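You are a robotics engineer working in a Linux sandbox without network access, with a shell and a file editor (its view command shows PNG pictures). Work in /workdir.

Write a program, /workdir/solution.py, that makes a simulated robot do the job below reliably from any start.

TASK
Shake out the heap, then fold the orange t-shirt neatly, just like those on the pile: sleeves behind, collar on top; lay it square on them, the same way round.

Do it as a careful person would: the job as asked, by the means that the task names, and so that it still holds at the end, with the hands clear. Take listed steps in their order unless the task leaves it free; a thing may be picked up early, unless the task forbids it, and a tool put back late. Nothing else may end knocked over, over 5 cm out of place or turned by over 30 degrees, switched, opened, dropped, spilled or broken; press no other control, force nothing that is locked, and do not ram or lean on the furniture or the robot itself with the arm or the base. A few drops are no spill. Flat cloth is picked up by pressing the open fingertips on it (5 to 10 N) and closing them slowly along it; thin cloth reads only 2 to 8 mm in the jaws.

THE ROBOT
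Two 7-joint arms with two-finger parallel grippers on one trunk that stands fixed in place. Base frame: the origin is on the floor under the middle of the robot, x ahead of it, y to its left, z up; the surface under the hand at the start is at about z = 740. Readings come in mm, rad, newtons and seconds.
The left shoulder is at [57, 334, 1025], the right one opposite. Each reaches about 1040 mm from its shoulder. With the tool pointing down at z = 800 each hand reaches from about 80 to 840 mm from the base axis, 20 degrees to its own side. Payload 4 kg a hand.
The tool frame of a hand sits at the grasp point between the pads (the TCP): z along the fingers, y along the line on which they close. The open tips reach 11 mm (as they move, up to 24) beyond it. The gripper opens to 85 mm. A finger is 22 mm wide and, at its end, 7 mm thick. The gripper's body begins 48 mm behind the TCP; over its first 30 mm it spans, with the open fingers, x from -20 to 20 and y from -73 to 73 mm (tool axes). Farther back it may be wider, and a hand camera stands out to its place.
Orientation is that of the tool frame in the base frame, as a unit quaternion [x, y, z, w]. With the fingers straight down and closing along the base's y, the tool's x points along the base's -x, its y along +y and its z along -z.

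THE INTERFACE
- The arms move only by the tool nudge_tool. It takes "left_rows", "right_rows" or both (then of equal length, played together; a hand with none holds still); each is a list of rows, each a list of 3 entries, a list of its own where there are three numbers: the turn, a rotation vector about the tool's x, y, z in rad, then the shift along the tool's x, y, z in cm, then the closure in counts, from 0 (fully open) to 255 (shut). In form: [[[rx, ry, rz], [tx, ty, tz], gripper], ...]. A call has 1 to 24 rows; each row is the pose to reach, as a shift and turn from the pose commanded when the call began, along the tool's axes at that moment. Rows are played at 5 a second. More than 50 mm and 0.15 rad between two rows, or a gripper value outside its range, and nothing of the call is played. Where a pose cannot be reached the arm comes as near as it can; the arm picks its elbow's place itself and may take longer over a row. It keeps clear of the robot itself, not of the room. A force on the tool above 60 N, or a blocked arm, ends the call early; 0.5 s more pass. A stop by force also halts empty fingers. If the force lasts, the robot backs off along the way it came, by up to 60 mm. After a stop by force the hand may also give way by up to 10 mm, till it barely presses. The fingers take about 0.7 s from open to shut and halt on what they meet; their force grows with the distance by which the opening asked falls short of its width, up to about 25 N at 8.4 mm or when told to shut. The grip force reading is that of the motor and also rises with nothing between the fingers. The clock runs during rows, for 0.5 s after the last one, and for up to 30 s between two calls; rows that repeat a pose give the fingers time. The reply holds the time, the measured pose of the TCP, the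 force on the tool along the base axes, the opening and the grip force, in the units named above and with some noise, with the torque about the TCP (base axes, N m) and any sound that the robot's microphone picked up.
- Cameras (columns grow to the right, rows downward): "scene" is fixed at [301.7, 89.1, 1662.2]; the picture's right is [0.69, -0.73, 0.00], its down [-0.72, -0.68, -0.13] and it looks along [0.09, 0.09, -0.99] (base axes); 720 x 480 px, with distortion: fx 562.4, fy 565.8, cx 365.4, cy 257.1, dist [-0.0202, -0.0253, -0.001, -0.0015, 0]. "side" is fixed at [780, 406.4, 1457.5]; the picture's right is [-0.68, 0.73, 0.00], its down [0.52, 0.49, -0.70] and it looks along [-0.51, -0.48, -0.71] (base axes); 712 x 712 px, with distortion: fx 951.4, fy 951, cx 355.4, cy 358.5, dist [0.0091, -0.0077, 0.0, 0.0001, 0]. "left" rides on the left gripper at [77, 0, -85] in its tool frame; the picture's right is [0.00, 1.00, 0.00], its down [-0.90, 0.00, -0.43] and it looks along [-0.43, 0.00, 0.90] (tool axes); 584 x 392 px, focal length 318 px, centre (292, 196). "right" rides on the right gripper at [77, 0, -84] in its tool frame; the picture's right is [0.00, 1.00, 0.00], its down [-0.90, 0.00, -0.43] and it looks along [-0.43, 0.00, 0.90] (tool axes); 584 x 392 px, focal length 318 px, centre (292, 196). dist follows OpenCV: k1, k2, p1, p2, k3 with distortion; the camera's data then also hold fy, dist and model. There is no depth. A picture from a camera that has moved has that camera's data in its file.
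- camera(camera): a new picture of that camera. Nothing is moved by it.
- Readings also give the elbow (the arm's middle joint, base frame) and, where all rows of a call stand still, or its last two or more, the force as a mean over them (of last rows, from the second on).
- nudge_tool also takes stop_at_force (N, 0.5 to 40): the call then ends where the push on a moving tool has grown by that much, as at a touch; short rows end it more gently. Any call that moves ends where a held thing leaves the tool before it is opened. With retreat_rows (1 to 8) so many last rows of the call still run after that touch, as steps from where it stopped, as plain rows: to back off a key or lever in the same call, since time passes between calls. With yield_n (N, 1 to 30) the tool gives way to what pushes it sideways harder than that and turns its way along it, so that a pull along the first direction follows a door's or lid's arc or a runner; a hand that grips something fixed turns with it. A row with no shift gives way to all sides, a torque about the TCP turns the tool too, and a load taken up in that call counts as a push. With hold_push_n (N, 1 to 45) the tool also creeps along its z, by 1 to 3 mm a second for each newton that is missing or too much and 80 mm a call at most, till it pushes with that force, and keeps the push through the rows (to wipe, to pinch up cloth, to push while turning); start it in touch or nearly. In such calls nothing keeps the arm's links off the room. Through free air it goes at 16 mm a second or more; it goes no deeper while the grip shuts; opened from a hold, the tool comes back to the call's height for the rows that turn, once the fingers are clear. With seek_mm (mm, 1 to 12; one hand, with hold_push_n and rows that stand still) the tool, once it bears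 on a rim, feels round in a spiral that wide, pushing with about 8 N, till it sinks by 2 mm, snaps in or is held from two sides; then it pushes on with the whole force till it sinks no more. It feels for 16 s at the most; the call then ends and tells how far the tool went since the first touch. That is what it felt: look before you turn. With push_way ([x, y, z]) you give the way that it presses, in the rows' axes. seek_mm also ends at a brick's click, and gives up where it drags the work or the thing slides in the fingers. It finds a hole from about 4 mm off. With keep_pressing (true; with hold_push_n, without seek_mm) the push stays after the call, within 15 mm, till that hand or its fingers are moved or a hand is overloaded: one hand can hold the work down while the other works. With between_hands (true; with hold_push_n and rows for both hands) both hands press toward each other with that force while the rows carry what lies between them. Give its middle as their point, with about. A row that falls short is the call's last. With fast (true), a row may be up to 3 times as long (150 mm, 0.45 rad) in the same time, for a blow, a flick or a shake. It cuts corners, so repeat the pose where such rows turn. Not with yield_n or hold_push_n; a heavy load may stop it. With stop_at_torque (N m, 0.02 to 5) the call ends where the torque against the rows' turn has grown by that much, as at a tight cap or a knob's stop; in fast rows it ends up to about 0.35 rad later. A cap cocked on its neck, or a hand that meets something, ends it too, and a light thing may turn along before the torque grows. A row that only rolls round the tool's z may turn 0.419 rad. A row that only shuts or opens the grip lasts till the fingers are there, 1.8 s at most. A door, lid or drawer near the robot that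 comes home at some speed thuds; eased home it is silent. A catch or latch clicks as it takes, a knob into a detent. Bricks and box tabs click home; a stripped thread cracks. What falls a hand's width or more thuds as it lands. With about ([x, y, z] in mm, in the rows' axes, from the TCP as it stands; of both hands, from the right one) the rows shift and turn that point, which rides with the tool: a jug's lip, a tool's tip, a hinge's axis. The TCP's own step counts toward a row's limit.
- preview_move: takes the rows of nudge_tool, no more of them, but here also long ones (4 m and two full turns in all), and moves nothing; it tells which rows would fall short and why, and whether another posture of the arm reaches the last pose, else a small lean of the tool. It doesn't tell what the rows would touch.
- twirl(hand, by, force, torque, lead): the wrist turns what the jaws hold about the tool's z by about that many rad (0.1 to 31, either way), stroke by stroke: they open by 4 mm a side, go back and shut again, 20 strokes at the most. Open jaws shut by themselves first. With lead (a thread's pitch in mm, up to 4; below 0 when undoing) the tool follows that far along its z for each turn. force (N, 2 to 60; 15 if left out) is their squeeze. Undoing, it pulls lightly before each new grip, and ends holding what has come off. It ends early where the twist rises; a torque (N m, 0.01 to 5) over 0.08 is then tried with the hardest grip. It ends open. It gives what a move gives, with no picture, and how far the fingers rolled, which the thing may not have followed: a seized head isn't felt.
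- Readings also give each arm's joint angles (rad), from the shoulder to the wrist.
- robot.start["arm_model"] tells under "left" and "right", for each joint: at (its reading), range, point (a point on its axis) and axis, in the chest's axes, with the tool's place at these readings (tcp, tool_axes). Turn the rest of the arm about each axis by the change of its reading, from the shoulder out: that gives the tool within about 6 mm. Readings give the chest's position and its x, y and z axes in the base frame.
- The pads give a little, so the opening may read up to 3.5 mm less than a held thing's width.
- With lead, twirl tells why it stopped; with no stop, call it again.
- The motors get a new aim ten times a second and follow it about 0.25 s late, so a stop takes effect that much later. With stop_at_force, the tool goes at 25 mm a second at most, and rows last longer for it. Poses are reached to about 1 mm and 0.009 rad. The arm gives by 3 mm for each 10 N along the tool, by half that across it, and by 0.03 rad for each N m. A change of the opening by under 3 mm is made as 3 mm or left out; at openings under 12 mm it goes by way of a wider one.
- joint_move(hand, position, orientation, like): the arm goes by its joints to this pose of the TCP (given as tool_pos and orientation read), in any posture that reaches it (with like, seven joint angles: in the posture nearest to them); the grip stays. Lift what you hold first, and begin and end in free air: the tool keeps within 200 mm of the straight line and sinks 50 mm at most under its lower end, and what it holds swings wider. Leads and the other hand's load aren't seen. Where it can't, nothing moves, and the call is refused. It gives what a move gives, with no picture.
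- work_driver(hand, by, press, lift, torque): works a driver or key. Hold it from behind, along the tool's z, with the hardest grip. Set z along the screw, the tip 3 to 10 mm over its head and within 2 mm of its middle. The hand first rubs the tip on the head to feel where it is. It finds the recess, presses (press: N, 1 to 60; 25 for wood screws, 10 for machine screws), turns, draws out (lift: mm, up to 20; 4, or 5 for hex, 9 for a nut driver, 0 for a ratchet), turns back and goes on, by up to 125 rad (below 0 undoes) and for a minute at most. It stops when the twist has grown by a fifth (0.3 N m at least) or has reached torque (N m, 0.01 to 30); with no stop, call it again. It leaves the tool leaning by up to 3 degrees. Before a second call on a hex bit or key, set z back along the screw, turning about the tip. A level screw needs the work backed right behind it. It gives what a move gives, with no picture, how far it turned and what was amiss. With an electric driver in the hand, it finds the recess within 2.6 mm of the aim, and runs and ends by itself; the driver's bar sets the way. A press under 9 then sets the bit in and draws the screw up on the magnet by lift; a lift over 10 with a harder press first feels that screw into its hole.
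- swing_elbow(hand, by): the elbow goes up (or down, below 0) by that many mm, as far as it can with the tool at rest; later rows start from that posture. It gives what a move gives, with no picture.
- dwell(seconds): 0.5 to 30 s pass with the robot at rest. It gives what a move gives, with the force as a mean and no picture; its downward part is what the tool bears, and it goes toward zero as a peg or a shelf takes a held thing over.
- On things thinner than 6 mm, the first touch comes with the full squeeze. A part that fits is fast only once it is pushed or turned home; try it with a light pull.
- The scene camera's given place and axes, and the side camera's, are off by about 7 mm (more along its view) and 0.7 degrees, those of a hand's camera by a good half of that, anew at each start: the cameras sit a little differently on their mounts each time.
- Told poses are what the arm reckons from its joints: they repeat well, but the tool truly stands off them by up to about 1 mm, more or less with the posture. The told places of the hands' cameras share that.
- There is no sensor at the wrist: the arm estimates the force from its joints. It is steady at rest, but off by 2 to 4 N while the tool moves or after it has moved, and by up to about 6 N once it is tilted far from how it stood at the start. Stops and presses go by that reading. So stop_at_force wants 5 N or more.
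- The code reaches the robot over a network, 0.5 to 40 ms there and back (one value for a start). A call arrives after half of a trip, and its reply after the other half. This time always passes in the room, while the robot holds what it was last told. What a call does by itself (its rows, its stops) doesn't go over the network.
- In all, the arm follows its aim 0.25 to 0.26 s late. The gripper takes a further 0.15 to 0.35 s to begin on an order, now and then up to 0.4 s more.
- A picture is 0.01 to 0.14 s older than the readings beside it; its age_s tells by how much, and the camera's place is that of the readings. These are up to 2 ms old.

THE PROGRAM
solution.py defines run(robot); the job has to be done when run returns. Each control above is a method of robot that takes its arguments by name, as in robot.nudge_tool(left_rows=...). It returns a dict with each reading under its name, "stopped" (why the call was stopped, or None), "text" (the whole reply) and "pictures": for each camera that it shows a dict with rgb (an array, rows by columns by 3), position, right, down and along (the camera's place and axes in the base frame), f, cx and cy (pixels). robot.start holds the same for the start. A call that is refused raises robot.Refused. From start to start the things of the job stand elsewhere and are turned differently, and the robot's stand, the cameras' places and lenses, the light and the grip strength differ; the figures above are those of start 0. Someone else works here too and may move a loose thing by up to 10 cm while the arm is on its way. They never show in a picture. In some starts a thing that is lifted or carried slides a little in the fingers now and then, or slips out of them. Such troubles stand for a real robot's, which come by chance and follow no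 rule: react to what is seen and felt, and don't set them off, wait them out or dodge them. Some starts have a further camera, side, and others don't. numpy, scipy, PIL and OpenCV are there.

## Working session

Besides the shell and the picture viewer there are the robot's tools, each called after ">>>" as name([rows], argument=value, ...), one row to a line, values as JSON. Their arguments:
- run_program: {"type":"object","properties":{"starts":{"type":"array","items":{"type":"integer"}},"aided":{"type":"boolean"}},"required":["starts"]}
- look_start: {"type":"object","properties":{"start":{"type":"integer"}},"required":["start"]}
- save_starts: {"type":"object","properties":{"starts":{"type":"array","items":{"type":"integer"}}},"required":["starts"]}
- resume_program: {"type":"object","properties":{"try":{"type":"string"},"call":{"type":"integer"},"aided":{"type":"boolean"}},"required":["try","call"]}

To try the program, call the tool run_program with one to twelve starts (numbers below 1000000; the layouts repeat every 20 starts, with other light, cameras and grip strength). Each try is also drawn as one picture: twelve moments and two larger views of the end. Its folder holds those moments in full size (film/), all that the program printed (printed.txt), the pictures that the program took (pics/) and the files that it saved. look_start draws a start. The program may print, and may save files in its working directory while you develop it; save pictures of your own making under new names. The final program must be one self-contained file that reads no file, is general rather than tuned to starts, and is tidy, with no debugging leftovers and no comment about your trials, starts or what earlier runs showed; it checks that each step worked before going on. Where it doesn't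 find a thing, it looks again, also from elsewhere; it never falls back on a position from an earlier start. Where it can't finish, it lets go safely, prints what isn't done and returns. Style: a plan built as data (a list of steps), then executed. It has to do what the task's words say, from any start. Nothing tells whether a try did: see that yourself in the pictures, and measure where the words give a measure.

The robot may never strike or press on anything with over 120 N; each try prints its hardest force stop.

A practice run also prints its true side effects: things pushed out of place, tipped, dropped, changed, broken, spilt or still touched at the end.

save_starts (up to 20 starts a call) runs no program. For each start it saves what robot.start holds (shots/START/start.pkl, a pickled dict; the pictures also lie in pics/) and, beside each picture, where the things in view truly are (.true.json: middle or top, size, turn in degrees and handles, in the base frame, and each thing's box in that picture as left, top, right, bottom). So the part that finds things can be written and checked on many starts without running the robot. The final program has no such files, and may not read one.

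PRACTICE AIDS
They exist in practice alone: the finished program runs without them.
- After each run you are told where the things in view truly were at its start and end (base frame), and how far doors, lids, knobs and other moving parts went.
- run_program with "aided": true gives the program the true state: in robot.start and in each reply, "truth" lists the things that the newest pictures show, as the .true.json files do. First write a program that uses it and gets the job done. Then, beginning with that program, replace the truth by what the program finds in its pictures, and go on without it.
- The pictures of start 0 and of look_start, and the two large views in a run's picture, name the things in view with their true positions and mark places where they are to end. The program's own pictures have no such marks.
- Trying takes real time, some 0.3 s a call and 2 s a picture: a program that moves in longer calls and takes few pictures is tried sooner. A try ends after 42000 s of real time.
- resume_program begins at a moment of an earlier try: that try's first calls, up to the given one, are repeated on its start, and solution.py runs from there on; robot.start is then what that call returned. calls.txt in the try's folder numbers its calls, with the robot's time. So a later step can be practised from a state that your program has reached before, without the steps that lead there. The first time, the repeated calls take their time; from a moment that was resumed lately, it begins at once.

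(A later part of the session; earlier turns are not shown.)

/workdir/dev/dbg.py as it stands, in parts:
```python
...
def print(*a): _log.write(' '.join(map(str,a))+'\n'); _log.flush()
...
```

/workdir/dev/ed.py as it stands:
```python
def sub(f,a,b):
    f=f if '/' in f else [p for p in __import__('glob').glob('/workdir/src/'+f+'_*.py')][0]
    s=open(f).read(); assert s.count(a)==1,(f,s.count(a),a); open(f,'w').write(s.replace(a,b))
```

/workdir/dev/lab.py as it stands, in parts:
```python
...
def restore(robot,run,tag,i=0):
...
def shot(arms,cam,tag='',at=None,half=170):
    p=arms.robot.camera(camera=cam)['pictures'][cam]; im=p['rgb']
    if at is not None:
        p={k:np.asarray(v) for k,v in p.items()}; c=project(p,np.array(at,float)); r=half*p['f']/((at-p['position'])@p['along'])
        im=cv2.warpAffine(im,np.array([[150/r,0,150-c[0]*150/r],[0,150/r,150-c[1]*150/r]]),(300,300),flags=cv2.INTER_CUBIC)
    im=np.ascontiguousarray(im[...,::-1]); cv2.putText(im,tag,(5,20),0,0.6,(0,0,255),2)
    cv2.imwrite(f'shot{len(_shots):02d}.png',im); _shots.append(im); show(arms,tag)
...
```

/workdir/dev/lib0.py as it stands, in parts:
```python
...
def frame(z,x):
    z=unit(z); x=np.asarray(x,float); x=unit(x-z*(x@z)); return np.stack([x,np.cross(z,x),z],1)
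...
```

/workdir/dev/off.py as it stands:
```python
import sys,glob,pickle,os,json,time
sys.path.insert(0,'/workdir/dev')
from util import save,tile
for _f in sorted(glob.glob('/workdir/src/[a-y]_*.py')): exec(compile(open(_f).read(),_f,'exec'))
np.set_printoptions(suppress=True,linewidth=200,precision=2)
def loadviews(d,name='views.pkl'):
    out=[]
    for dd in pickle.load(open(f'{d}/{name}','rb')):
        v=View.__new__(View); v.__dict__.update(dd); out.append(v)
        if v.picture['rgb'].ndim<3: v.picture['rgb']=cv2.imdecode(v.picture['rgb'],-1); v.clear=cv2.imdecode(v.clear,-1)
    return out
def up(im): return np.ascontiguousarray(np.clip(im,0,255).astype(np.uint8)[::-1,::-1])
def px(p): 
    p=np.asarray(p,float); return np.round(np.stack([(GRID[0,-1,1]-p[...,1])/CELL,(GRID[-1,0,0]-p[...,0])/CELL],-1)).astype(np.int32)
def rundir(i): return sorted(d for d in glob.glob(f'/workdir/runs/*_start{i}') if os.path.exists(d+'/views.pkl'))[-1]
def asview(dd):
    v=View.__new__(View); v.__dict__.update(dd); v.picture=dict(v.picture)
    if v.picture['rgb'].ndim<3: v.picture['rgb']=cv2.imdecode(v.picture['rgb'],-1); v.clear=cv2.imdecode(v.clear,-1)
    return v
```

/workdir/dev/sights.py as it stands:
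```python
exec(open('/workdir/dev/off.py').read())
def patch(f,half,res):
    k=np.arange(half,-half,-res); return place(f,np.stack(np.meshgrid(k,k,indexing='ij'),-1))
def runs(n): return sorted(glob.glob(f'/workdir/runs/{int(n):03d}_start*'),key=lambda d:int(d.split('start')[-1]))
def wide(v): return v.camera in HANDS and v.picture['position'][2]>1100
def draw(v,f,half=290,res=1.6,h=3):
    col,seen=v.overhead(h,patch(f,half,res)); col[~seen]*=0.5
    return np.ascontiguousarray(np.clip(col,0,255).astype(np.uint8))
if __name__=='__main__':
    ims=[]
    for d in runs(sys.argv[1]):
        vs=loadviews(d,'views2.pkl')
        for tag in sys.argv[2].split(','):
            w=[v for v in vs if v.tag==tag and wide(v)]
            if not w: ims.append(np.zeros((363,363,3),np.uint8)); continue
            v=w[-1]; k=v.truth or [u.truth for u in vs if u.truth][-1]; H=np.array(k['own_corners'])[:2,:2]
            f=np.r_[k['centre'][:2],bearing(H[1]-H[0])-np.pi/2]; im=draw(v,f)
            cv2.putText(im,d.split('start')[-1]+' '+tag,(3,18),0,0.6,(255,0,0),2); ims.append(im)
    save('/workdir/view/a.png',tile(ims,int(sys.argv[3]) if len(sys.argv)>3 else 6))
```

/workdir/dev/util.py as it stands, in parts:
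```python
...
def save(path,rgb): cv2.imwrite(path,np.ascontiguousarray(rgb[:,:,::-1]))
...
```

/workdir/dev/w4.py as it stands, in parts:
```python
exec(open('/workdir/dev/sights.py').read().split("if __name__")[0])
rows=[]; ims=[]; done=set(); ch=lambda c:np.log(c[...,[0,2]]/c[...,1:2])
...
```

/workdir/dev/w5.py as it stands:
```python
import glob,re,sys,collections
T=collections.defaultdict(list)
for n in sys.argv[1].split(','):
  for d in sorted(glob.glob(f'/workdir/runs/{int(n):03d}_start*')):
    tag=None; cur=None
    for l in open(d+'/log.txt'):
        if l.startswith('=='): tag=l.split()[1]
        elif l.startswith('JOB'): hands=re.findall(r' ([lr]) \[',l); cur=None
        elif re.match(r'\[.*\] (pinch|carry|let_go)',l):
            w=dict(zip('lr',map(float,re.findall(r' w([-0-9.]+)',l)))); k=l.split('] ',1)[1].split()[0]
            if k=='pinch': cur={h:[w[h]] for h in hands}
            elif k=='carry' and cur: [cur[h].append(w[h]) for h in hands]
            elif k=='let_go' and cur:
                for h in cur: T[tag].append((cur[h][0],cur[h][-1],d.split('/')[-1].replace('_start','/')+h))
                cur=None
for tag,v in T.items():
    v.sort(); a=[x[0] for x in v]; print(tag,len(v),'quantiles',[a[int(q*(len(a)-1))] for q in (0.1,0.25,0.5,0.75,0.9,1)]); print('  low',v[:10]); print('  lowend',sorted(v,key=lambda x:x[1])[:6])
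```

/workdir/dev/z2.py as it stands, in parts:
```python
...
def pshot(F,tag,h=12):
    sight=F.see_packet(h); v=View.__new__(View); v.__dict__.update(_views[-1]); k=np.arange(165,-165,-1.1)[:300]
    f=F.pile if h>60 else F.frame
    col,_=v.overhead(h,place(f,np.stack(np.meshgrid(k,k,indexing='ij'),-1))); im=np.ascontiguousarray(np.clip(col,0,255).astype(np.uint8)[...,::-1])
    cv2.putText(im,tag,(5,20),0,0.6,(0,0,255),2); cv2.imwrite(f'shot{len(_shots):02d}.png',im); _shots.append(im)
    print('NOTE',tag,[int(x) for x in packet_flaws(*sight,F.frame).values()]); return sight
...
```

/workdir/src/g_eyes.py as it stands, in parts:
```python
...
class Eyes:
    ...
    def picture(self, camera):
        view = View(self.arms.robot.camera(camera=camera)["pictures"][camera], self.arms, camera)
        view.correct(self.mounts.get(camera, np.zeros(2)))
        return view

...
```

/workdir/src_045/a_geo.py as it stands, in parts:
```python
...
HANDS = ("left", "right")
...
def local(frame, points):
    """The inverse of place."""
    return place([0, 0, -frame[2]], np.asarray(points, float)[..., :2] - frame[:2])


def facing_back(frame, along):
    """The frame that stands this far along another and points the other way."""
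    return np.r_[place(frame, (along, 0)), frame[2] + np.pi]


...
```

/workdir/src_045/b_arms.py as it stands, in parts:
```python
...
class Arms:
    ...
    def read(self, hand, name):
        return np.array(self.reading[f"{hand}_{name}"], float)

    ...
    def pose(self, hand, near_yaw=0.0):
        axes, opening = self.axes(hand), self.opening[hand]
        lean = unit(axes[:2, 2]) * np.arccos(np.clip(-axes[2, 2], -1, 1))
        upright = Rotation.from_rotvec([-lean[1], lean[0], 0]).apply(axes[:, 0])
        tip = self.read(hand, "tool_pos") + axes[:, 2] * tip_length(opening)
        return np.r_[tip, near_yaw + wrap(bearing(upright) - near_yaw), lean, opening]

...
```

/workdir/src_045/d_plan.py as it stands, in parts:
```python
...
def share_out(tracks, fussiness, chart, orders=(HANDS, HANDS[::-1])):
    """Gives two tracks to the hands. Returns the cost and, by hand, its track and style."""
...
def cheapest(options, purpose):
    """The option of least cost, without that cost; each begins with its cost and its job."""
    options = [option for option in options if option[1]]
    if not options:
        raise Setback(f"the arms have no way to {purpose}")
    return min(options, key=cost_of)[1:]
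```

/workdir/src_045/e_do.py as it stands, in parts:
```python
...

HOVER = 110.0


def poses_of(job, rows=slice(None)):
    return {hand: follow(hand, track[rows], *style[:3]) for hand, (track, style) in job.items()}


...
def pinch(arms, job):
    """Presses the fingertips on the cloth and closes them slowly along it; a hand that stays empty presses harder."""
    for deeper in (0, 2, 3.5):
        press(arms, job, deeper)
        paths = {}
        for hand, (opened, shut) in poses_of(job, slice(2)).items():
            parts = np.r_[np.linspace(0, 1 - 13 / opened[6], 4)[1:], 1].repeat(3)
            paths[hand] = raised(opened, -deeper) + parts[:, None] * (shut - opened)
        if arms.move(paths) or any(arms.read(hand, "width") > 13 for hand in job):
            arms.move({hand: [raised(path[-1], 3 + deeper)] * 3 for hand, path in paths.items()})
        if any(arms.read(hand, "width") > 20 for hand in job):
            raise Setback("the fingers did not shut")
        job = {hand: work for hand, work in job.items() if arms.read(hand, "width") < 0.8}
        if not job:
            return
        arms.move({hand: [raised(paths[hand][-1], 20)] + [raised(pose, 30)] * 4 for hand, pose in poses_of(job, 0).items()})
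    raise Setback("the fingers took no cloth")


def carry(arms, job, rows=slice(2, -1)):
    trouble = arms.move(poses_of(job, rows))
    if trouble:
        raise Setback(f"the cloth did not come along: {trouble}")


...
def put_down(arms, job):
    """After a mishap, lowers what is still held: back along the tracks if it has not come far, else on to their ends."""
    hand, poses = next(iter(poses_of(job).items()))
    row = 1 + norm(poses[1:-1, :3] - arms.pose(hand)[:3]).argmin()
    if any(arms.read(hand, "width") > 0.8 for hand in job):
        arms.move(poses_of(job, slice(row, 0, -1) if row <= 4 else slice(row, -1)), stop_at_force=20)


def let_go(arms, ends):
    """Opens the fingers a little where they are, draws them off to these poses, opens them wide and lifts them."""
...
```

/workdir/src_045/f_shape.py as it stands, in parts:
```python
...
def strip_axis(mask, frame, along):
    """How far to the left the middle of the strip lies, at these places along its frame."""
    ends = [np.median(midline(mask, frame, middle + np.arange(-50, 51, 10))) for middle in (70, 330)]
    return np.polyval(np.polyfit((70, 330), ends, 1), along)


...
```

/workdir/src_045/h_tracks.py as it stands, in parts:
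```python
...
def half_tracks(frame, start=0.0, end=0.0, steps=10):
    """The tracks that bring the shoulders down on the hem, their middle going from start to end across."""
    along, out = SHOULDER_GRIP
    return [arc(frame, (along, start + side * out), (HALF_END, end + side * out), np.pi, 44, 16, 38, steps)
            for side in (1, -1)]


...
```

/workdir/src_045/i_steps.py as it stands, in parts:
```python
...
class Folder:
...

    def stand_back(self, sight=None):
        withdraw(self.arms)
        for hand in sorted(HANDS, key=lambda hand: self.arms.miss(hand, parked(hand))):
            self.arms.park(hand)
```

```bash
cd /workdir && sed -i "s/tag=None; cur=None/tag=None; cur=None; hands=None/; s/for h in hands}/for h in (hands:=[h for h in 'lr' if w[h]<22])}/" dev/w5.py && sed -i "s/if k=='pinch': cur={h:\[w\[h\]\] for h in (hands:=\[h for h in 'lr' if w\[h\]<22\])}/if k=='pinch': hands=[h for h in 'lr' if w[h]<22]; cur={h:[w[h]] for h in hands}/" dev/w5.py && python dev/w5.py 32,33,34,44,45
```

```text
shake_out 255 quantiles [2.9, 3.5, 4.0, 4.4, 4.8, 8.1]
  low [(1.5, 1.5, '033/87l'), (1.6, 0.8, '033/90r'), (1.6, 1.3, '033/90l'), (1.6, 1.6, '033/82r'), (1.6, 1.6, '033/90l'), (2.0, 1.6, '032/80r'), (2.0, 2.0, '044/117l'), (2.1, 1.6, '034/91r'), (2.1, 2.1, '033/90l'), (2.2, 0.0, '033/87l')]
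  lowend [(2.2, 0.0, '033/87l'), (1.6, 0.8, '033/90r'), (3.3, 1.1, '034/98r'), (1.6, 1.3, '033/90l'), (1.5, 1.5, '033/87l'), (1.6, 1.6, '033/82r')]
spread 158 quantiles [3.2, 3.5, 3.6, 4.1, 4.4, 6.8]
  low [(2.4, 2.4, '034/95l'), (2.8, 2.4, '044/116l'), (2.8, 2.8, '045/139r'), (2.9, 2.9, '032/85l'), (2.9, 2.9, '032/85l'), (2.9, 2.9, '032/85l'), (2.9, 2.9, '033/90l'), (2.9, 2.9, '034/91l'), (2.9, 2.9, '044/105l'), (3.0, 3.0, '034/87l')]
  lowend [(3.5, 2.3, '044/100l'), (4.9, 2.3, '034/99l'), (2.4, 2.4, '034/95l'), (2.8, 2.4, '044/116l'), (4.0, 2.4, '032/80l'), (3.3, 2.7, '033/94l')]
fold_side 171 quantiles [2.8, 3.2, 3.6, 4.3, 4.7, 6.3]
  low [(2.0, 0.0, '032/80r'), (2.2, 2.2, '034/98l'), (2.3, 2.3, '044/102r'), (2.4, 2.4, '033/94l'), (2.4, 2.4, '033/94r'), (2.4, 2.4, '045/135r'), (2.5, 2.5, '045/125r'), (2.7, 2.7, '044/112l'), (2.8, 2.4, '034/96l'), (2.8, 2.4, '034/96l')]
  lowend [(2.0, 0.0, '032/80r'), (2.2, 2.2, '034/98l'), (3.7, 2.2, '033/87l'), (3.7, 2.2, '033/87l'), (2.3, 2.3, '044/102r'), (2.4, 2.4, '033/94l')]
fold_corner 43 quantiles [2.4, 2.8, 3.1, 3.3, 3.6, 6.0]
  low [(2.0, 2.0, '033/89r'), (2.2, 2.2, '034/87r'), (2.3, 2.1, '034/97r'), (2.3, 2.3, '044/118l'), (2.4, 2.4, '033/85r'), (2.4, 2.4, '044/115r'), (2.5, 2.9, '044/107r'), (2.5, 2.9, '045/134r'), (2.7, 2.7, '033/94r'), (2.7, 2.7, '045/135r')]
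  lowend [(2.0, 2.0, '033/89r'), (3.2, 2.0, '045/139r'), (2.3, 2.1, '034/97r'), (2.2, 2.2, '034/87r'), (2.3, 2.3, '044/118l'), (2.4, 2.4, '033/85r')]
fold_in_half 103 quantiles [3.2, 3.6, 4.1, 4.8, 6.4, 7.2]
  low [(0.9, 0.3, '044/118r'), (1.5, 1.5, '044/117r'), (2.0, 0.8, '045/138r'), (2.0, 2.0, '045/125r'), (2.2, 2.2, '033/87r'), (2.4, 2.0, '044/116r'), (2.9, 2.4, '044/105l'), (3.1, 2.3, '033/90l'), (3.1, 3.1, '044/108l'), (3.2, 3.2, '033/88l')]
  lowend [(0.9, 0.3, '044/118r'), (2.0, 0.8, '045/138r'), (1.5, 1.5, '044/117r'), (2.0, 2.0, '045/125r'), (2.4, 2.0, '044/116r'), (2.2, 2.2, '033/87r')]
lay_on_pile 44 quantiles [7.2, 8.2, 8.5, 9.2, 10.4, 10.8]
  low [(6.7, 6.3, '034/98l'), (6.8, 6.5, '033/83r'), (7.1, 7.1, '034/82l'), (7.2, 6.7, '034/95r'), (7.2, 6.8, '034/80r'), (7.5, 6.8, '033/89r'), (7.5, 7.2, '045/135r'), (7.5, 7.3, '034/91r'), (7.7, 7.7, '045/121r'), (8.1, 7.0, '033/87r')]
  lowend [(6.7, 6.3, '034/98l'), (6.8, 6.5, '033/83r'), (7.2, 6.7, '034/95r'), (7.2, 6.8, '034/80r'), (7.5, 6.8, '033/89r'), (8.1, 7.0, '033/87r')]
spread_again 6 quantiles [3.1, 3.1, 3.6, 3.6, 3.9, 4.4]
  low [(3.1, 2.8, '044/108l'), (3.1, 3.1, '044/108r'), (3.6, 3.3, '045/135l'), (3.6, 3.6, '045/139r'), (3.9, 3.6, '045/135r'), (4.4, 4.0, '045/139l')]
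  lowend [(3.1, 2.8, '044/108l'), (3.1, 3.1, '044/108r'), (3.6, 3.3, '045/135l'), (3.6, 3.6, '045/139r'), (3.9, 3.6, '045/135r'), (4.4, 4.0, '045/139l')]
```

```bash
cd /workdir && cat dev/mkl.sh dev/lab.py dev/z1.py dev/sh.py; cat > dev/w6.py <<'E'
import glob,re,sys
R=[]
for n in sys.argv[1].split(','):
  for d in sorted(glob.glob(f'/workdir/runs/{int(n):03d}_start*')):
    tag=None
    for l in open(d+'/log.txt'):
        if l.startswith('=='): tag=l.split()[1]
        if tag!='fold_in_half': continue
        if l.startswith('JOB'): job=dict(zip('lr',re.findall(r'\] (\[[^]]*\] lean [0-9.]+)',l)))
        m=re.match(r'\[.*?\] (press|pinch)',l)
        if m:
            v=re.findall(r'([lr]) p\[ *(-?\d+) +(-?\d+) +(\d+)\] F\[.*?, .*?, (.*?)\] w([-0-9.]+)',l)
            if m[1]=='press': pr=v
            else:
                for a,b in zip(pr,v): R.append((float(b[5]),d.split('/')[-1].replace('_start','/')+a[0],a[1],a[2],'z',a[3],b[3],'F',a[4],b[4],'open',a[5],re.sub(' +',' ',job[a[0]])))
R.sort()
for r in R: print(*r)
E
python dev/w6.py 44,45
```

```text
#!/bin/sh
cd /workdir; cat src/[a-y]_*.py dev/dbg.py dev/lab.py dev/z2.py dev/$1.py > solution.py; python -c "import ast;ast.parse(open('solution.py').read())"

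import os,glob,re
def restore(robot,run,tag,i=0):
    F=Folder.__new__(Folder); F.arms=A=Arms(robot)
    for h in HANDS:
        w=float(A.read(h,'width')); A.opening[h]=0.0 if w<14 else min(w,OPEN)
    E=F.eyes=Eyes.__new__(Eyes); E.arms=A; F.chart=E.chart=Chart(); E.chart.update=lambda *a:None
    F.chart.room,F.chart.to_things,F.pile,_=pickle.load(open(f'/workdir/runs/{run}/state.pkl','rb'))
    F.chart.to_edge=clearance(convex(F.chart.room>0))
    vs=pickle.load(open(f'/workdir/runs/{run}/views2.pkl','rb')); E.mounts={}
    for v in vs:
        if v['camera'] in HANDS: v['off']=tool_axes(v['tip']).T@(v['picture']['position']-tcp_of(v['tip']))
    for h in HANDS:
        w=[v for v in vs if v['camera']==h]; d=tool_axes(w[-1]['tip'])@(w[-1]['off']-w[0]['off']); E.mounts[h]=np.array([d@w[-1]['picture']['right'],d@w[-1]['picture']['down']])
    dd=[v for v in vs if v['tag']==tag and v['look'] and v['look']!='see_pile'][i]
    v=View.__new__(View); v.__dict__.update(dd); v.picture['rgb']=cv2.imdecode(v.picture['rgb'],-1); v.clear=cv2.imdecode(v.clear,-1)
    col,seen=v.overhead(5); sight=Sight(col,patch_of('shirt',col,seen)); F.frame,F.pile=v.frame,v.pile
    E.places={'pile':F.pile[:2],'shirt':GRID[sight.mask].mean(0)}; E.shirt=sight.mask; E.sights={}; E.check_unmoved=lambda *a:None
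    F.places={}; F.open_sides=[]; F.creases=[]; F.doubled=False; F.leeway=-2; F.last_held=np.zeros((1,2)); _F[:]=[F]
    return F,sight
_shots=[]
def shot(arms,cam,tag='',at=None,half=170):
    p=arms.robot.camera(camera=cam)['pictures'][cam]; im=p['rgb']
    if at is not None:
        p={k:np.asarray(v) for k,v in p.items()}; c=project(p,np.array(at,float)); r=half*p['f']/((at-p['position'])@p['along'])
        im=cv2.warpAffine(im,np.array([[150/r,0,150-c[0]*150/r],[0,150/r,150-c[1]*150/r]]),(300,300),flags=cv2.INTER_CUBIC)
    im=np.ascontiguousarray(im[...,::-1]); cv2.putText(im,tag,(5,20),0,0.6,(0,0,255),2)
    cv2.imwrite(f'shot{len(_shots):02d}.png',im); _shots.append(im); show(arms,tag)
def watch_pose(eye,target):
    d=np.array(target,float)-eye; way=bearing(d); lean=np.arctan2(norm(d[:2]),-d[2])+CAMERA_TILT
    pose=np.r_[eye,way,lean*heading(way),OPEN]; pose[:3]+=tool_axes(pose)@(UP*tip_length(OPEN)-CAMERA_ON_TOOL); return pose
def steps(F,*idx):
    for i in idx: PLAN[i].act(F,PLAN[i].look(F))
def start_no(robot):
    c=np.array(robot.start['chest position']); 
    return None
_judge=lambda *a,**k: None
def hshot(A,t):
    for h in HANDS: shot(A,h,h[0]+' '+t,A.pose(h)[:3],95)
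def _run(robot):
    F,sight=restore(robot,'034_start98','spread'); A=F.arms; frame=np.array([374,560,-0.84])
    hem,_=find_hem(sight.mask); job,frame=cheapest(lift_options(end_grips(sight.mask, hem), [(0,frame)], HANDS, 145, HEM_LAY, F.chart),'x')
    approach(A,job); pinch(A,job); carry(A, job, slice(2, LIFT_ROWS + 1)); shake(A, job, LIFT_ROWS, frame[2])
    at=np.r_[place(frame,(430,0)),790]
    def sh(t):
        for c in ('side','scene'):
            with suppress(Exception): shot(A,c,t,at,260); break
        shot(A,'right',t,at,260)
    sh('0')
    for i in (1,2,3,4): carry(A,job,slice(LIFT_ROWS+i,LIFT_ROWS+i+1)); sh(str(i))
    carry(A,job,slice(LIFT_ROWS+5,-1)); let_go(A,poses_of(job,-1)); F.frame=frame; F.eyes.places['shirt']=place(frame,(235,0)); fshot(F,'flat')
import sys,glob,cv2; sys.path.insert(0,'/workdir/dev')
from util import tile
ds=sorted(glob.glob('/workdir/runs/[0-9]*'))[-int(sys.argv[2]) if len(sys.argv)>2 else -1:]; print(ds)
cv2.imwrite('/workdir/view/a.png',tile([cv2.imread(f) for d in ds for f in sorted(glob.glob(d+'/shot*.png'))],int(sys.argv[1])))
0.9 044/118r 437 145 z 738 738 F 2.8 0.4 open 44.1 [-3.14 0. 0. 0.45] lean 0.07
1.5 044/117r 639 -273 z 745 745 F 1.9 2.1 open 1.5 [-3.14 -0.3 0. 0.45] lean 0.31
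2.0 045/125r 531 -454 z 746 746 F 6.0 5.7 open 44.0 [-3.14 -0.3 0. 0.45] lean 0.31
2.0 045/138r 588 230 z 745 746 F 5.4 3.9 open 44.5 [0. 0. 1. 0.45] lean 0.28
2.4 044/116r 502 -178 z 745 745 F 13.0 22.4 open 44.4 [-3.14 -0.3 0. 0.45] lean 0.31
2.9 044/105l 385 -283 z 742 743 F 2.5 0.8 open 44.0 [-3.14 0. 0. 0.45] lean 0.10
3.1 044/108l 396 -28 z 745 746 F 4.1 5.0 open 44.1 [0. 0.3 0. 0.45] lean 0.31
3.2 044/103r 490 -115 z 745 746 F 4.2 6.9 open 44.8 [-3.14 -0.3 1. 0.45] lean 0.31
3.2 044/117r 639 -276 z 745 745 F 3.7 3.6 open 3.2 [-3.14 -0.3 0. 0.45] lean 0.31
3.5 044/100l 595 165 z 745 746 F 5.8 6.2 open 44.5 [-2.88 -0.3 0. 0. ] lean 0.33
3.5 044/105r 484 -369 z 745 746 F 4.4 7.7 open 44.4 [-3.14 -0.3 0. 0.45] lean 0.31
3.5 044/117r 642 -280 z 745 745 F 5.1 5.0 open 3.5 [-3.14 -0.3 0. 0.45] lean 0.31
3.5 044/118l 560 201 z 743 743 F 7.8 8.0 open 3.5 [0. 0. 0. 0.9] lean 0.07
3.6 044/102l 703 28 z 745 744 F 3.1 4.6 open 44.5 [0. 0. 1. 0.45] lean 0.10
3.6 044/115r 582 -265 z 743 743 F 2.4 2.5 open 3.6 [-3.14 0. 0. 0.9 ] lean 0.07
3.6 044/115r 584 -266 z 742 742 F 2.8 2.8 open 3.6 [-3.14 0. 0. 0.9 ] lean 0.07
3.6 045/129l 697 -268 z 748 749 F 1.9 4.3 open 44.4 [-3.14 0. 0. 0.45] lean 0.62
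3.8 044/108r 436 -153 z 745 747 F 3.9 7.9 open 44.1 [ 0. -0.3 0. 0.45] lean 0.31
3.9 045/135l 606 -281 z 750 752 F 4.2 4.4 open 44.4 [-3.14 0.3 1. 0.45] lean 0.73
4.0 044/107l 591 -228 z 746 746 F 2.9 5.2 open 43.9 [-3.14 0. 1. 0.45] lean 0.28
4.0 044/107r 654 -344 z 745 746 F 2.6 4.8 open 44.3 [-3.14 -0.3 0. 0.45] lean 0.31
4.0 044/110r 433 -38 z 745 746 F 3.7 6.5 open 44.3 [ 0. -0.3 0. 0. ] lean 0.31
4.0 044/115r 584 -266 z 742 742 F 2.2 2.3 open 4.0 [-3.14 0. 0. 0.9 ] lean 0.07
4.0 045/125l 468 -339 z 746 747 F 2.9 6.3 open 44.0 [-3.14 0. 1. 0.45] lean 0.32
4.0 045/126l 600 -202 z 747 748 F 3.1 3.5 open 44.8 [-3.14 0.3 1. 0.45] lean 0.55
4.0 045/126r 699 -289 z 744 743 F 6.2 5.5 open 44.4 [-3.14 0. 0. 0.45] lean 0.07
4.0 045/139l 432 8 z 745 745 F 5.4 5.8 open 44.8 [0. 0.3 0. 0.45] lean 0.31
4.1 044/112l 649 334 z 746 746 F 4.0 5.9 open 44.4 [ 0. -0.3 0. 0.45] lean 0.31
4.1 044/112r 583 219 z 745 746 F 2.9 5.1 open 43.5 [0. 0. 1. 0.45] lean 0.24
4.1 045/121l 530 182 z 743 743 F 4.2 6.0 open 44.4 [-3.14 0. 0. 0.45] lean 0.07
4.3 044/100r 500 74 z 745 746 F 3.5 5.3 open 44.5 [-3.14 0.3 0. 0.45] lean 0.31
4.3 044/118l 556 195 z 746 746 F 8.6 8.6 open 4.3 [ 0. -0.3 0. 0.45] lean 0.31
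4.3 045/137r 707 -373 z 744 744 F 4.8 5.8 open 44.3 [-3.14 0. 0. 0.45] lean 0.07
4.5 045/135r 678 -390 z 742 743 F 5.9 6.3 open 44.4 [-3.14 0. 0. 0.45] lean 0.07
4.7 045/134l 641 -350 z 749 750 F 4.4 6.1 open 43.9 [-3.14 0. 1. 0.45] lean 0.70
4.8 044/116l 628 -135 z 745 745 F 8.1 7.8 open 4.8 [-0.26 0. 0. 0.45] lean 0.21
4.8 045/136l 524 -221 z 745 745 F 4.1 4.1 open 44.4 [-3.14 -0.3 1. 0.45] lean 0.30
4.8 045/139r 482 -113 z 746 746 F 4.8 7.6 open 44.4 [ 0. -0.3 0. 0.45] lean 0.31
5.0 045/134r 715 -459 z 742 744 F 2.1 5.1 open 44.3 [-3.14 0. 0. 0.45] lean 0.07
5.3 044/110l 499 76 z 743 744 F 2.6 6.5 open 44.3 [-3.14 0. 0. 0. ] lean 0.07
5.3 045/137l 622 -270 z 747 748 F 1.1 2.5 open 44.3 [-3.14 0. 1. 0.45] lean 0.44
5.6 045/129r 784 -368 z 746 745 F 4.0 8.3 open 44.8 [-3.14 0. 0. 0.45] lean 0.15
6.0 044/103l 609 -59 z 743 744 F 4.8 5.4 open 44.4 [0. 0. 0. 0.45] lean 0.07
6.1 045/122l 684 -9 z 745 744 F 5.2 6.7 open 44.8 [0. 0. 0. 0.45] lean 0.10
6.4 045/136r 654 -199 z 744 744 F 4.0 5.6 open 44.4 [0. 0. 1. 0.9] lean 0.07
6.4 045/138l 648 347 z 746 746 F 4.7 6.0 open 44.5 [ 0. -0.3 0. 0.45] lean 0.31
6.5 045/121r 490 57 z 745 746 F 3.2 5.7 open 44.0 [ 0. -0.3 0. 0. ] lean 0.31
6.5 045/122r 565 -65 z 745 746 F 2.7 6.0 open 44.1 [-3.14 -0.3 0. 0.45] lean 0.31
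6.8 044/102r 588 -41 z 745 747 F 5.0 7.4 open 44.5 [-3.14 -0.3 1. 0.45] lean 0.31
43.5 044/117l 537 -185 z 738 771 F -0.7 -0.4 open 44.5 [-3.14 0. 0. 0.45] lean 0.12
43.5 044/118r 432 142 z 737 772 F 1.1 0.5 open 44.4 [-3.14 0. 0. 0.45] lean 0.07
44.4 044/115l 468 -196 z 738 771 F -0.2 -0.2 open 44.8 [0. 0. 0. 0.45] lean 0.07
44.4 044/115l 469 -196 z 737 772 F -0.7 -0.4 open 44.4 [0. 0. 0. 0.45] lean 0.07
44.5 044/117l 543 -185 z 737 772 F 0.8 -1.3 open 44.8 [-3.14 0. 0. 0.45] lean 0.12
44.5 044/117l 548 -186 z 738 772 F 0.5 -0.2 open 44.0 [-3.14 0. 0. 0.45] lean 0.13
44.8 044/115l 470 -196 z 738 771 F -0.5 -2.2 open 44.4 [0. 0. 0. 0.45] lean 0.07
```

```bash
cd /workdir && cat dev/z2.py; python - <<'E'
exec(open('/workdir/dev/ed.py').read())
sub('e','''    """Presses the fingertips on the cloth and closes them slowly along it; a hand that stays empty presses harder."""
    for deeper in (0, 2, 3.5):''','''    """Presses the fingertips on the cloth and closes them slowly along it; a hand that gets little presses harder."""
    for deeper, enough in ((0, 2.3), (2, 1.4), (3.5, EMPTY)):''')
sub('e','''if arms.read(hand, "width") < 0.8}''','''if arms.read(hand, "width") < enough}''')
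sub('e','''arms.read(hand, "width") > 0.8 for''','''arms.read(hand, "width") > EMPTY for''')
sub('e','''HOVER = 110.0
''','''HOVER = 110.0
EMPTY = 0.8
''')
E
cat > dev/z1.py <<'E'
_judge=lambda *a,**k: None
def hshot(A,t):
    for h in HANDS: shot(A,h,h[0]+' '+t,A.pose(h)[:3],95)
def _run(robot):
    F,sight=restore(robot,'045_start138','fold_in_half'); A=F.arms
    start, end = strip_axis(sight.mask, F.frame, (350, 50))
    job, = cheapest([share_out(half_tracks(F.frame, start, end), 14, F.chart)], "fold")
    global press
    _p=press
    def press(a,j,d=0):
        _p(a,j,d); hshot(A,'press')
    pinch(A,job); press=_p; hshot(A,'pinch'); carry(A,job,slice(2,4)); hshot(A,'up'); carry(A,job,slice(4,-1)); let_go(A,poses_of(job,-1))
    F.frame=facing_back(F.frame,70); F.eyes.places['shirt']=F.frame[:2]; pshot(F,'end')
E
sh dev/mkl.sh z1
```

```text
def arc2(frame, start, end, inward, opening, landing, brush, steps, skew=0.0, mirror=1.0, tilt=-0.35):
    start, end, time = np.array(start, float), np.array(end, float), np.linspace(0, 1, steps + 1)[1:]
    ridge, part = inward - ACROSS, 0.25 * (1 - np.cos(np.pi * time)) + 0.5 * time
    heights = 2 + landing * time + 0.41 * norm(end - start) * np.sin(np.pi * time)
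    last=skew*(1-2*mirror)
    return track_in(frame, [[*(start - opening / 2 * heading(inward+skew)), -1, ridge+skew, opening, 1, 0.07],
                            [*start, 1.5, ridge+skew, 0, 1, 0.07]]
                    + [[*(start + p * (end - start)), h, ridge+skew*(1-2*p*mirror), 0, 0, tilt * p] for p, h in zip(part, heights)]
                    + [[*(end + brush * heading(inward+last)), 36, ridge+last, 22, 0, tilt]])
def half2(frame,start,end,skews,mirror):
    along, out = SHOULDER_GRIP
    return [arc2(frame, (along, start + side * out), (HALF_END, end + side * out), np.pi, 48, 16, 38, 10, side*s, mirror) for side,s in zip((1, -1),skews)]
def pshot(F,tag,h=12):
    sight=F.see_packet(h); v=View.__new__(View); v.__dict__.update(_views[-1]); k=np.arange(165,-165,-1.1)[:300]
    f=F.pile if h>60 else F.frame
    col,_=v.overhead(h,place(f,np.stack(np.meshgrid(k,k,indexing='ij'),-1))); im=np.ascontiguousarray(np.clip(col,0,255).astype(np.uint8)[...,::-1])
    cv2.putText(im,tag,(5,20),0,0.6,(0,0,255),2); cv2.imwrite(f'shot{len(_shots):02d}.png',im); _shots.append(im)
    print('NOTE',tag,[int(x) for x in packet_flaws(*sight,F.frame).values()]); return sight
def fshot(F,tag):
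    sight=F.eyes.find('shirt',5); F.frame,m,F.open_sides=find_shirt(sight.mask,F.frame,F.creases); v=View.__new__(View); v.__dict__.update(_views[-1]); k=np.linspace(250,-250,300)
    f=np.r_[place(F.frame,(215,0)),F.frame[2]]
    col,_=v.overhead(5,place(f,np.stack(np.meshgrid(k,k,indexing='ij'),-1))); im=np.ascontiguousarray(np.clip(col,0,255).astype(np.uint8)[...,::-1])
    cv2.putText(im,f'{tag} {m:.1f}',(5,20),0,0.6,(0,0,255),2); cv2.imwrite(f'shot{len(_shots):02d}.png',im); _shots.append(im); return sight
def hshot(A,t,hands=HANDS):
    for h in hands: shot(A,h,h[0]+' '+t,A.pose(h)[:3],95)
_judge=lambda *a,**k: None
def topz(A,cam):
    k=shirt_truth(A.robot.camera(camera=cam)); return k and (k['top_z'],k['centre'])
def oblique(F,hand,tag,rel):
    A=F.arms; t=np.r_[F.pile[:2],810]; A.travel(hand,watch_pose(np.r_[place(F.pile,rel),950],t),slack=400); shot(A,hand,tag,t,140); print('NOTE',tag,topz(A,hand))
def pat(F,hand,at,ridge,z=None,force=6):
    A=F.arms; pose=np.r_[place(F.pile,at),865,F.pile[2]+ridge,0,0,60]
    A.move({hand:pose},fast=True); A.move({hand:[raised(pose,-r) for r in range(20,62,5)]},stop_at_force=force); print('NOTE pat',at,A.pose(hand)[2],A.read(hand,'ft_force')); A.move({hand:pose}); print('NOTE',topz(A,hand))
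```

>>> resume_program(try="045_start138", call=106, aided=true)

```text
start 138: the program ran to its end; ended at 284 s after 19 calls; force stops 0; side effects: none; picture: runs/049_start138/film.png
truly, at the start (base frame, mm): small orange t-shirt middle [451.0, 421.0, 772.0], its own corners (two of the hem, then the upper outer ends) [[487.0, 492.0, 741.0], [457.0, 425.0, 741.0], [341.0, 429.0, 741.0], [545.0, 430.0, 741.0]], the middle of its top edge [389.0, 361.0, 745.0], 21% lying open; squeezer cone middle [319.0, 687.0, 773.0], turned -50.0 degrees; pip ring middle [386.0, 743.0, 759.0], turned -50.0 degrees; squeezer cover middle [467.0, 807.0, 785.0], turned -50.0 degrees; squeezer beaker middle [287.0, 796.0, 787.0], turned -50.0 degrees; squeezer board middle [364.0, 798.0, 746.0], turned -50.0 degrees; folded teal t-shirt middle [767.0, 145.0, 783.0], turned -49.0 degrees; folded blue t-shirt middle [772.0, 154.0, 762.0], turned -52.0 degrees; squeezer strainer middle [379.0, 880.0, 765.0], turned -50.0 degrees; linen board middle [768.0, 152.0, 746.0], turned -51.0 degrees
truly, at the end (base frame, mm): small orange t-shirt middle [330.0, 450.0, 753.0], its own corners (two of the hem, then the upper outer ends) [[259.0, 445.0, 752.0], [290.0, 517.0, 749.0], [331.0, 508.0, 749.0], [286.0, 440.0, 750.0]], the middle of its top edge [233.0, 513.0, 742.0], 29% lying open; squeezer cone middle [319.0, 687.0, 773.0], turned -50.0 degrees; pip ring middle [386.0, 743.0, 759.0], turned -50.0 degrees
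```

```bash
cd /workdir && cat runs/049_start138/log.txt | cut -c1-170; python dev/sh.py 5
```

```text
cost 2.0 fold
[1324] press t 258.8 l p[648 347 745] F[-0.6, 0.5, 4.7] w44.5 r p[588 230 745] F[-1.0, -2.5, 1.8] w44.5
[  1] l press t 258.8 l p[648 347 745] F[-0.6, 0.5, 4.7] w44.5 r p[588 230 745] F[-1.0, -2.5, 1.8] w44.5
[  1] r press t 258.8 l p[648 347 745] F[-0.6, 0.5, 4.7] w44.5 r p[588 230 745] F[-1.0, -2.5, 1.8] w44.5
[139] press t 266.4 l p[630 356 746] F[2.0, -0.4, 6.0] w4.5 r p[588 230 744] F[-1.2, -2.4, 4.7] w44.0
[  1] l press t 266.4 l p[630 356 746] F[2.0, -0.4, 6.0] w4.5 r p[588 230 744] F[-1.2, -2.4, 4.7] w44.0
[  1] r press t 266.4 l p[630 356 746] F[2.0, -0.4, 6.0] w4.5 r p[588 230 744] F[-1.2, -2.4, 4.7] w44.0
[ 60] pinch t 269.4 l p[630 356 746] F[2.0, -0.4, 5.9] w4.5 r p[570 241 746] F[2.3, -1.7, 5.8] w3.1
[  1] l pinch t 269.4 l p[630 356 746] F[2.0, -0.4, 5.9] w4.5 r p[570 241 746] F[2.3, -1.7, 5.8] w3.1
[  1] r pinch t 269.4 l p[630 356 746] F[2.0, -0.4, 5.9] w4.5 r p[570 241 746] F[2.3, -1.7, 5.8] w3.1
[ 32] carry t 270.7 l p[577 385 838] F[-1.4, 0.8, -0.6] w4.5 r p[516 267 835] F[0.3, -2.3, -1.0] w3.1
[  1] l up t 270.7 l p[577 385 838] F[-1.4, 0.8, -0.6] w4.5 r p[516 267 835] F[0.3, -2.3, -1.0] w3.1
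[  1] r up t 270.7 l p[577 385 838] F[-1.4, 0.8, -0.6] w4.5 r p[516 267 835] F[0.3, -2.3, -1.0] w3.1
[100] carry t 275.3 l p[291 545 763] F[0.5, 0.6, 1.1] w4.5 r p[229 427 761] F[1.6, -1.6, 1.7] w3.1
[ 41] let_go t 278.9 l p[255 562 894] F[0.7, 1.2, 0.5] w58.5 r p[196 444 893] F[-0.5, -2.7, -0.4] w58.0
NOTE end [-23, -17, -25, -10, -19, -19]
['/workdir/runs/049_start138']
```

View /workdir/view/a.png

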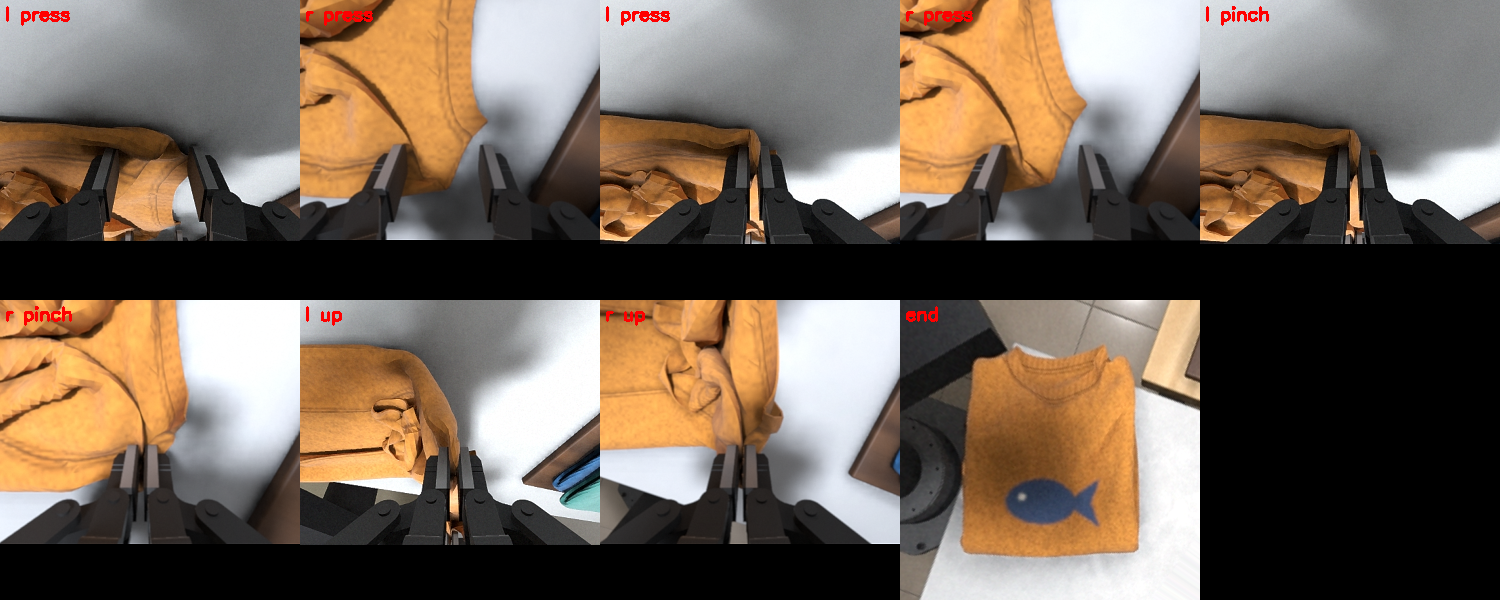

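```bash
cd /workdir && cat > dev/w7.py <<'E'
exec(open('/workdir/dev/sights.py').read().split("if __name__")[0])
cols=[]; N=int(os.environ.get('N',300))
for n in sys.argv[1].split(','):
  for d in runs(n):
    s=d.split('start')[-1]
    if sys.argv[2]!='all' and s not in sys.argv[2].split(','): continue
    vs=pickle.load(open(d+'/views2.pkl','rb')); ims=[]
    for tag,look,h in (('survey','see_pile',44),('lay_on_pile','see_pile',44),('lay_on_pile','see_packet',12),('pat','see_packet',44),('stand_back','see_packet',44)):
        w=[v for v in vs if v['tag']==tag and v['look']==look]
        if not w: ims.append(np.zeros((N,N,3),np.uint8)); continue
        v=asview(w[-1]); half=175; im=np.ascontiguousarray(draw(v,v.pile if h>20 else v.frame,half,2*half/N,h)[:N,:N]); k=N/2/half
        cv2.rectangle(im,(int(N/2-94.5*k),int(N/2-114*k)),(int(N/2+94.5*k),int(N/2+114*k)),(0,0,255),1)
        cv2.putText(im,s+' '+str(local(v.pile,v.picture['position']).round() if h>20 else local(v.pile,v.frame).round()),(3,18),0,0.6,(255,0,0),2); ims.append(im)
    cols.append(np.hstack(ims))
save('/workdir/view/a.png',np.vstack(cols))
E
python dev/w7.py 45 126,129,135,137; for s in 126 129 135 137 122; do echo $s; sed -n '/== lay_on_pile/,$p' runs/045_start$s/log.txt | cut -c1-150; done
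```

```text
126
== lay_on_pile
NOTE [-6,-17,-23,-8,-27,-25]
on pile [ 10. 290.] -3.9
cost 0.7 reach the pile
JOB r [ 468. -571.] [0.   0.   0.   0.45] lean 0.50>0.00
[ 18] approach t 316.6 l p[ 380  430 1080] F[0.6, 0.0, 0.3] w84.8 r p[ 468 -570  855] F[-0.2, -0.2, -0.6] w58.4
[ 12] press t 318.3 l p[ 380  430 1080] F[0.7, 0.1, 0.5] w84.8 r p[ 469 -572  747] F[-0.4, 0.3, 2.1] w58.4
[ 74] pinch t 321.8 l p[ 380  430 1080] F[1.1, 0.5, 0.0] w84.8 r p[ 485 -548  746] F[0.1, 0.9, 5.9] w8.4
[ 76] carry t 325.4 l p[ 380  430 1080] F[0.7, 0.6, -0.1] w84.8 r p[ 315 -806  810] F[0.0, 0.5, 1.7] w8.0
[ 35] let_go t 329.5 l p[ 380  430 1080] F[0.8, 0.2, 0.0] w84.8 r p[ 305 -821  942] F[-0.3, -0.1, 0.0] w58.0
== pat
NOTE [-37]
cost 1.3 pat the shirt
JOB r [ 375. -708.] [0.   0.   0.   0.45] lean 0.00>0.00
[  7] approach t 334.2 l p[ 380  430 1080] F[-0.2, -0.1, -1.3] w84.8 r p[ 375 -708  964] F[0.1, -0.4, 0.2] w52.4
[109] carry t 344.2 l p[ 380  430 1080] F[1.9, 0.4, -0.3] w84.8 r p[ 425 -741  854] F[-1.3, 0.5, 0.4] w52.0
== stand_back
NOTE [-37]
NOTE [-15,-1,-29,-5,-21,-19,-7]
on pile [-2.  1.] 4.8
The orange t-shirt lies folded on the pile.
129
== lay_on_pile
NOTE [-17,-8,-31,-10,-35,-17]
on pile [  2. 288.] -4.1
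cost 0.5 reach the pile
JOB r [ 504. -654.] [0.   0.   0.   0.45] lean 0.50>0.37
[ 40] approach t 274.0 l p[ 382  430 1082] F[-0.6, 2.0, -0.3] w85.3 r p[ 504 -654  856] F[1.9, 0.3, 1.3] w58.4
[ 15] press t 275.8 l p[ 382  430 1082] F[0.8, 1.1, 0.4] w85.3 r p[ 504 -654  747] F[-0.6, -0.6, 2.5] w58.4
[ 66] pinch t 279.2 l p[ 382  430 1082] F[-1.5, 0.7, 0.2] w85.3 r p[ 498 -627  748] F[-1.4, -3.0, 9.9] w10.4
[ 89] carry t 282.7 l p[ 382  430 1082] F[-0.8, 0.3, -0.4] w85.3 r p[ 594 -918  810] F[0.5, 2.5, 3.3] w9.7
[ 44] let_go t 285.8 l p[ 382  430 1082] F[-0.9, -0.3, -0.2] w85.3 r p[ 599 -935  943] F[0.5, -0.2, 2.6] w58.4
== pat
NOTE [-25]
cost 1.6 pat the shirt
JOB r [ 556. -805.] [-0.26  0.    0.    0.45] lean 0.07>0.19
[  9] approach t 291.1 l p[ 382  430 1082] F[-0.6, 1.6, 0.5] w85.3 r p[ 557 -805  966] F[-0.4, -0.6, 1.2] w52.4
[103] carry t 301.6 l p[ 382  430 1082] F[-0.5, -1.5, -0.3] w85.3 r p[ 613 -788  857] F[-0.3, -0.5, 0.0] w52.4
== stand_back
NOTE [-25]
NOTE [-19,-1,-41,-11,-33,-19,-2]
on pile [  8. -12.] -4.2
The orange t-shirt lies folded on the pile.
135
== lay_on_pile
NOTE [-24,-22,-21,-11,-33,-19]
on pile [-10. 289.] -3.7
cost 1.0 reach the pile
JOB r [ 358. -567.] [ 0.   -0.3   0.    0.45] lean 0.58>0.30
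[ 16] approach t 329.6 l p[ 382  429 1084] F[0.8, -1.9, 0.2] w85.2 r p[ 357 -566  857] F[-2.5, 0.6, 2.9] w58.5
[  9] press t 331.4 l p[ 382  430 1084] F[0.6, -1.8, 0.6] w85.2 r p[ 358 -568  750] F[-3.5, 2.3, 9.0] w58.5
[ 43] pinch t 334.3 l p[ 382  430 1084] F[0.4, -1.9, 2.1] w85.2 r p[ 384 -556  749] F[-5.0, -1.9, 17.2] w7.5
[ 65] carry t 337.8 l p[ 382  430 1084] F[1.3, -1.8, 1.6] w85.2 r p[ 128 -726  808] F[-0.7, 1.1, 7.0] w7.2
[ 46] let_go t 342.5 l p[ 382  429 1084] F[1.1, -1.6, 1.3] w85.2 r p[ 112 -739  943] F[-3.4, -0.1, 1.6] w57.9
== pat
NOTE [-35]
cost 1.2 pat the shirt
JOB r [ 224. -667.] [ 0.   -0.3   0.    0.45] lean 0.30>0.30
[  6] approach t 347.6 l p[ 382  429 1084] F[1.9, -1.3, 0.9] w85.2 r p[ 224 -667  967] F[-1.8, -0.7, 0.4] w52.5
[ 80] carry t 357.7 l p[ 382  429 1084] F[1.1, -0.7, -0.1] w85.2 r p[ 256 -719  856] F[-2.4, -0.4, 2.0] w52.5
== stand_back
NOTE [-34]
NOTE [-23,-8,-38,-13,-35,-23,-13]
on pile [-5.  3.] 2.4
The orange t-shirt lies folded on the pile.
137
== lay_on_pile
NOTE [-22,-26,-13,-6,-19,-25]
on pile [ -3. 292.] -2.3
cost 1.2 reach the pile
JOB r [ 431. -607.] [0.   0.   0.   0.45] lean 0.50>0.00
[ 42] approach t 292.5 l p[ 384  430 1079] F[-1.1, -0.4, -1.2] w85.2 r p[ 431 -607  858] F[-2.0, 0.6, -2.0] w58.3
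[ 15] press t 294.2 l p[ 384  430 1079] F[-0.7, 0.0, -1.8] w85.2 r p[ 431 -606  747] F[-1.9, -0.4, 4.3] w58.3
[ 54] pinch t 297.2 l p[ 383  430 1079] F[-1.0, -0.3, -0.6] w85.2 r p[ 454 -590  746] F[-4.2, -3.7, 5.6] w8.4
[ 89] carry t 300.7 l p[ 384  430 1079] F[-1.3, -0.3, -0.2] w85.2 r p[ 226 -802  807] F[-0.7, 1.7, 0.8] w7.8
[ 47] let_go t 305.1 l p[ 384  430 1079] F[-1.0, 0.1, -0.3] w85.2 r p[ 212 -814  940] F[-1.0, -1.1, -1.4] w57.7
== pat
NOTE [-39]
cost 1.2 pat the shirt
JOB r [ 307. -727.] [ 0.   -0.3   0.    0.45] lean 0.30>0.30
[  9] approach t 310.9 l p[ 384  430 1079] F[-1.7, -0.7, -0.3] w85.2 r p[ 308 -728  967] F[-1.3, -1.7, -1.0] w52.1
[102] carry t 320.9 l p[ 384  430 1079] F[-0.8, -0.4, 0.0] w85.2 r p[ 347 -772  857] F[0.2, -1.2, -2.1] w52.1
== stand_back
NOTE [-37]
NOTE [-24,-13,-22,-7,-22,-19,-19]
on pile [-3. -1.] 1.3
The orange t-shirt lies folded on the pile.
122
== lay_on_pile
NOTE [-21,-27,-16,-12,-24,-17]
on pile [ -3. 290.] 1.4
cost 0.7 reach the pile
JOB r [766. -17.] [-3.14 -0.3   0.    0.45] lean 0.58>0.30
[ 28] approach t 413.1 l p[ 381  430 1080] F[3.1, 0.2, 1.3] w85.1 r p[764 -16 857] F[0.1, 1.4, -0.6] w58.0
[ 12] press t 414.8 l p[ 381  430 1080] F[3.3, 0.6, 1.4] w85.1 r p[767 -17 749] F[-0.2, 0.2, 2.5] w58.0
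[ 76] pinch t 418.3 l p[ 381  430 1080] F[3.6, 0.6, 1.6] w85.1 r p[777  10 749] F[0.8, 0.2, 7.1] w10.8
[ 86] carry t 421.6 l p[ 381  430 1080] F[3.1, 0.7, 1.1] w85.1 r p[ 664 -278  810] F[1.6, 2.4, -1.1] w9.1
[ 36] let_go t 425.3 l p[ 381  430 1080] F[2.3, 1.2, 0.8] w85.1 r p[ 657 -296  944] F[0.0, 2.8, -0.9] w58.0
== pat
NOTE [-38]
cost 1.3 pat the shirt
JOB r [ 704. -174.] [0.   0.3  0.   0.45] lean 0.30>0.45
[ 16] approach t 439.1 l p[ 381  430 1080] F[2.1, 0.2, 0.7] w85.1 r p[ 704 -173  967] F[-0.2, 1.1, -2.4] w52.1
[ 87] carry t 449.2 l p[ 381  430 1080] F[1.2, 0.9, 1.2] w85.1 r p[ 761 -198  858] F[0.1, 0.8, -2.7] w52.1
== stand_back
NOTE [-37]
NOTE [-18,-19,-21,-10,-25,-21,-19]
on pile [ 1. -3.] 2.2
The orange t-shirt lies folded on the pile.
```

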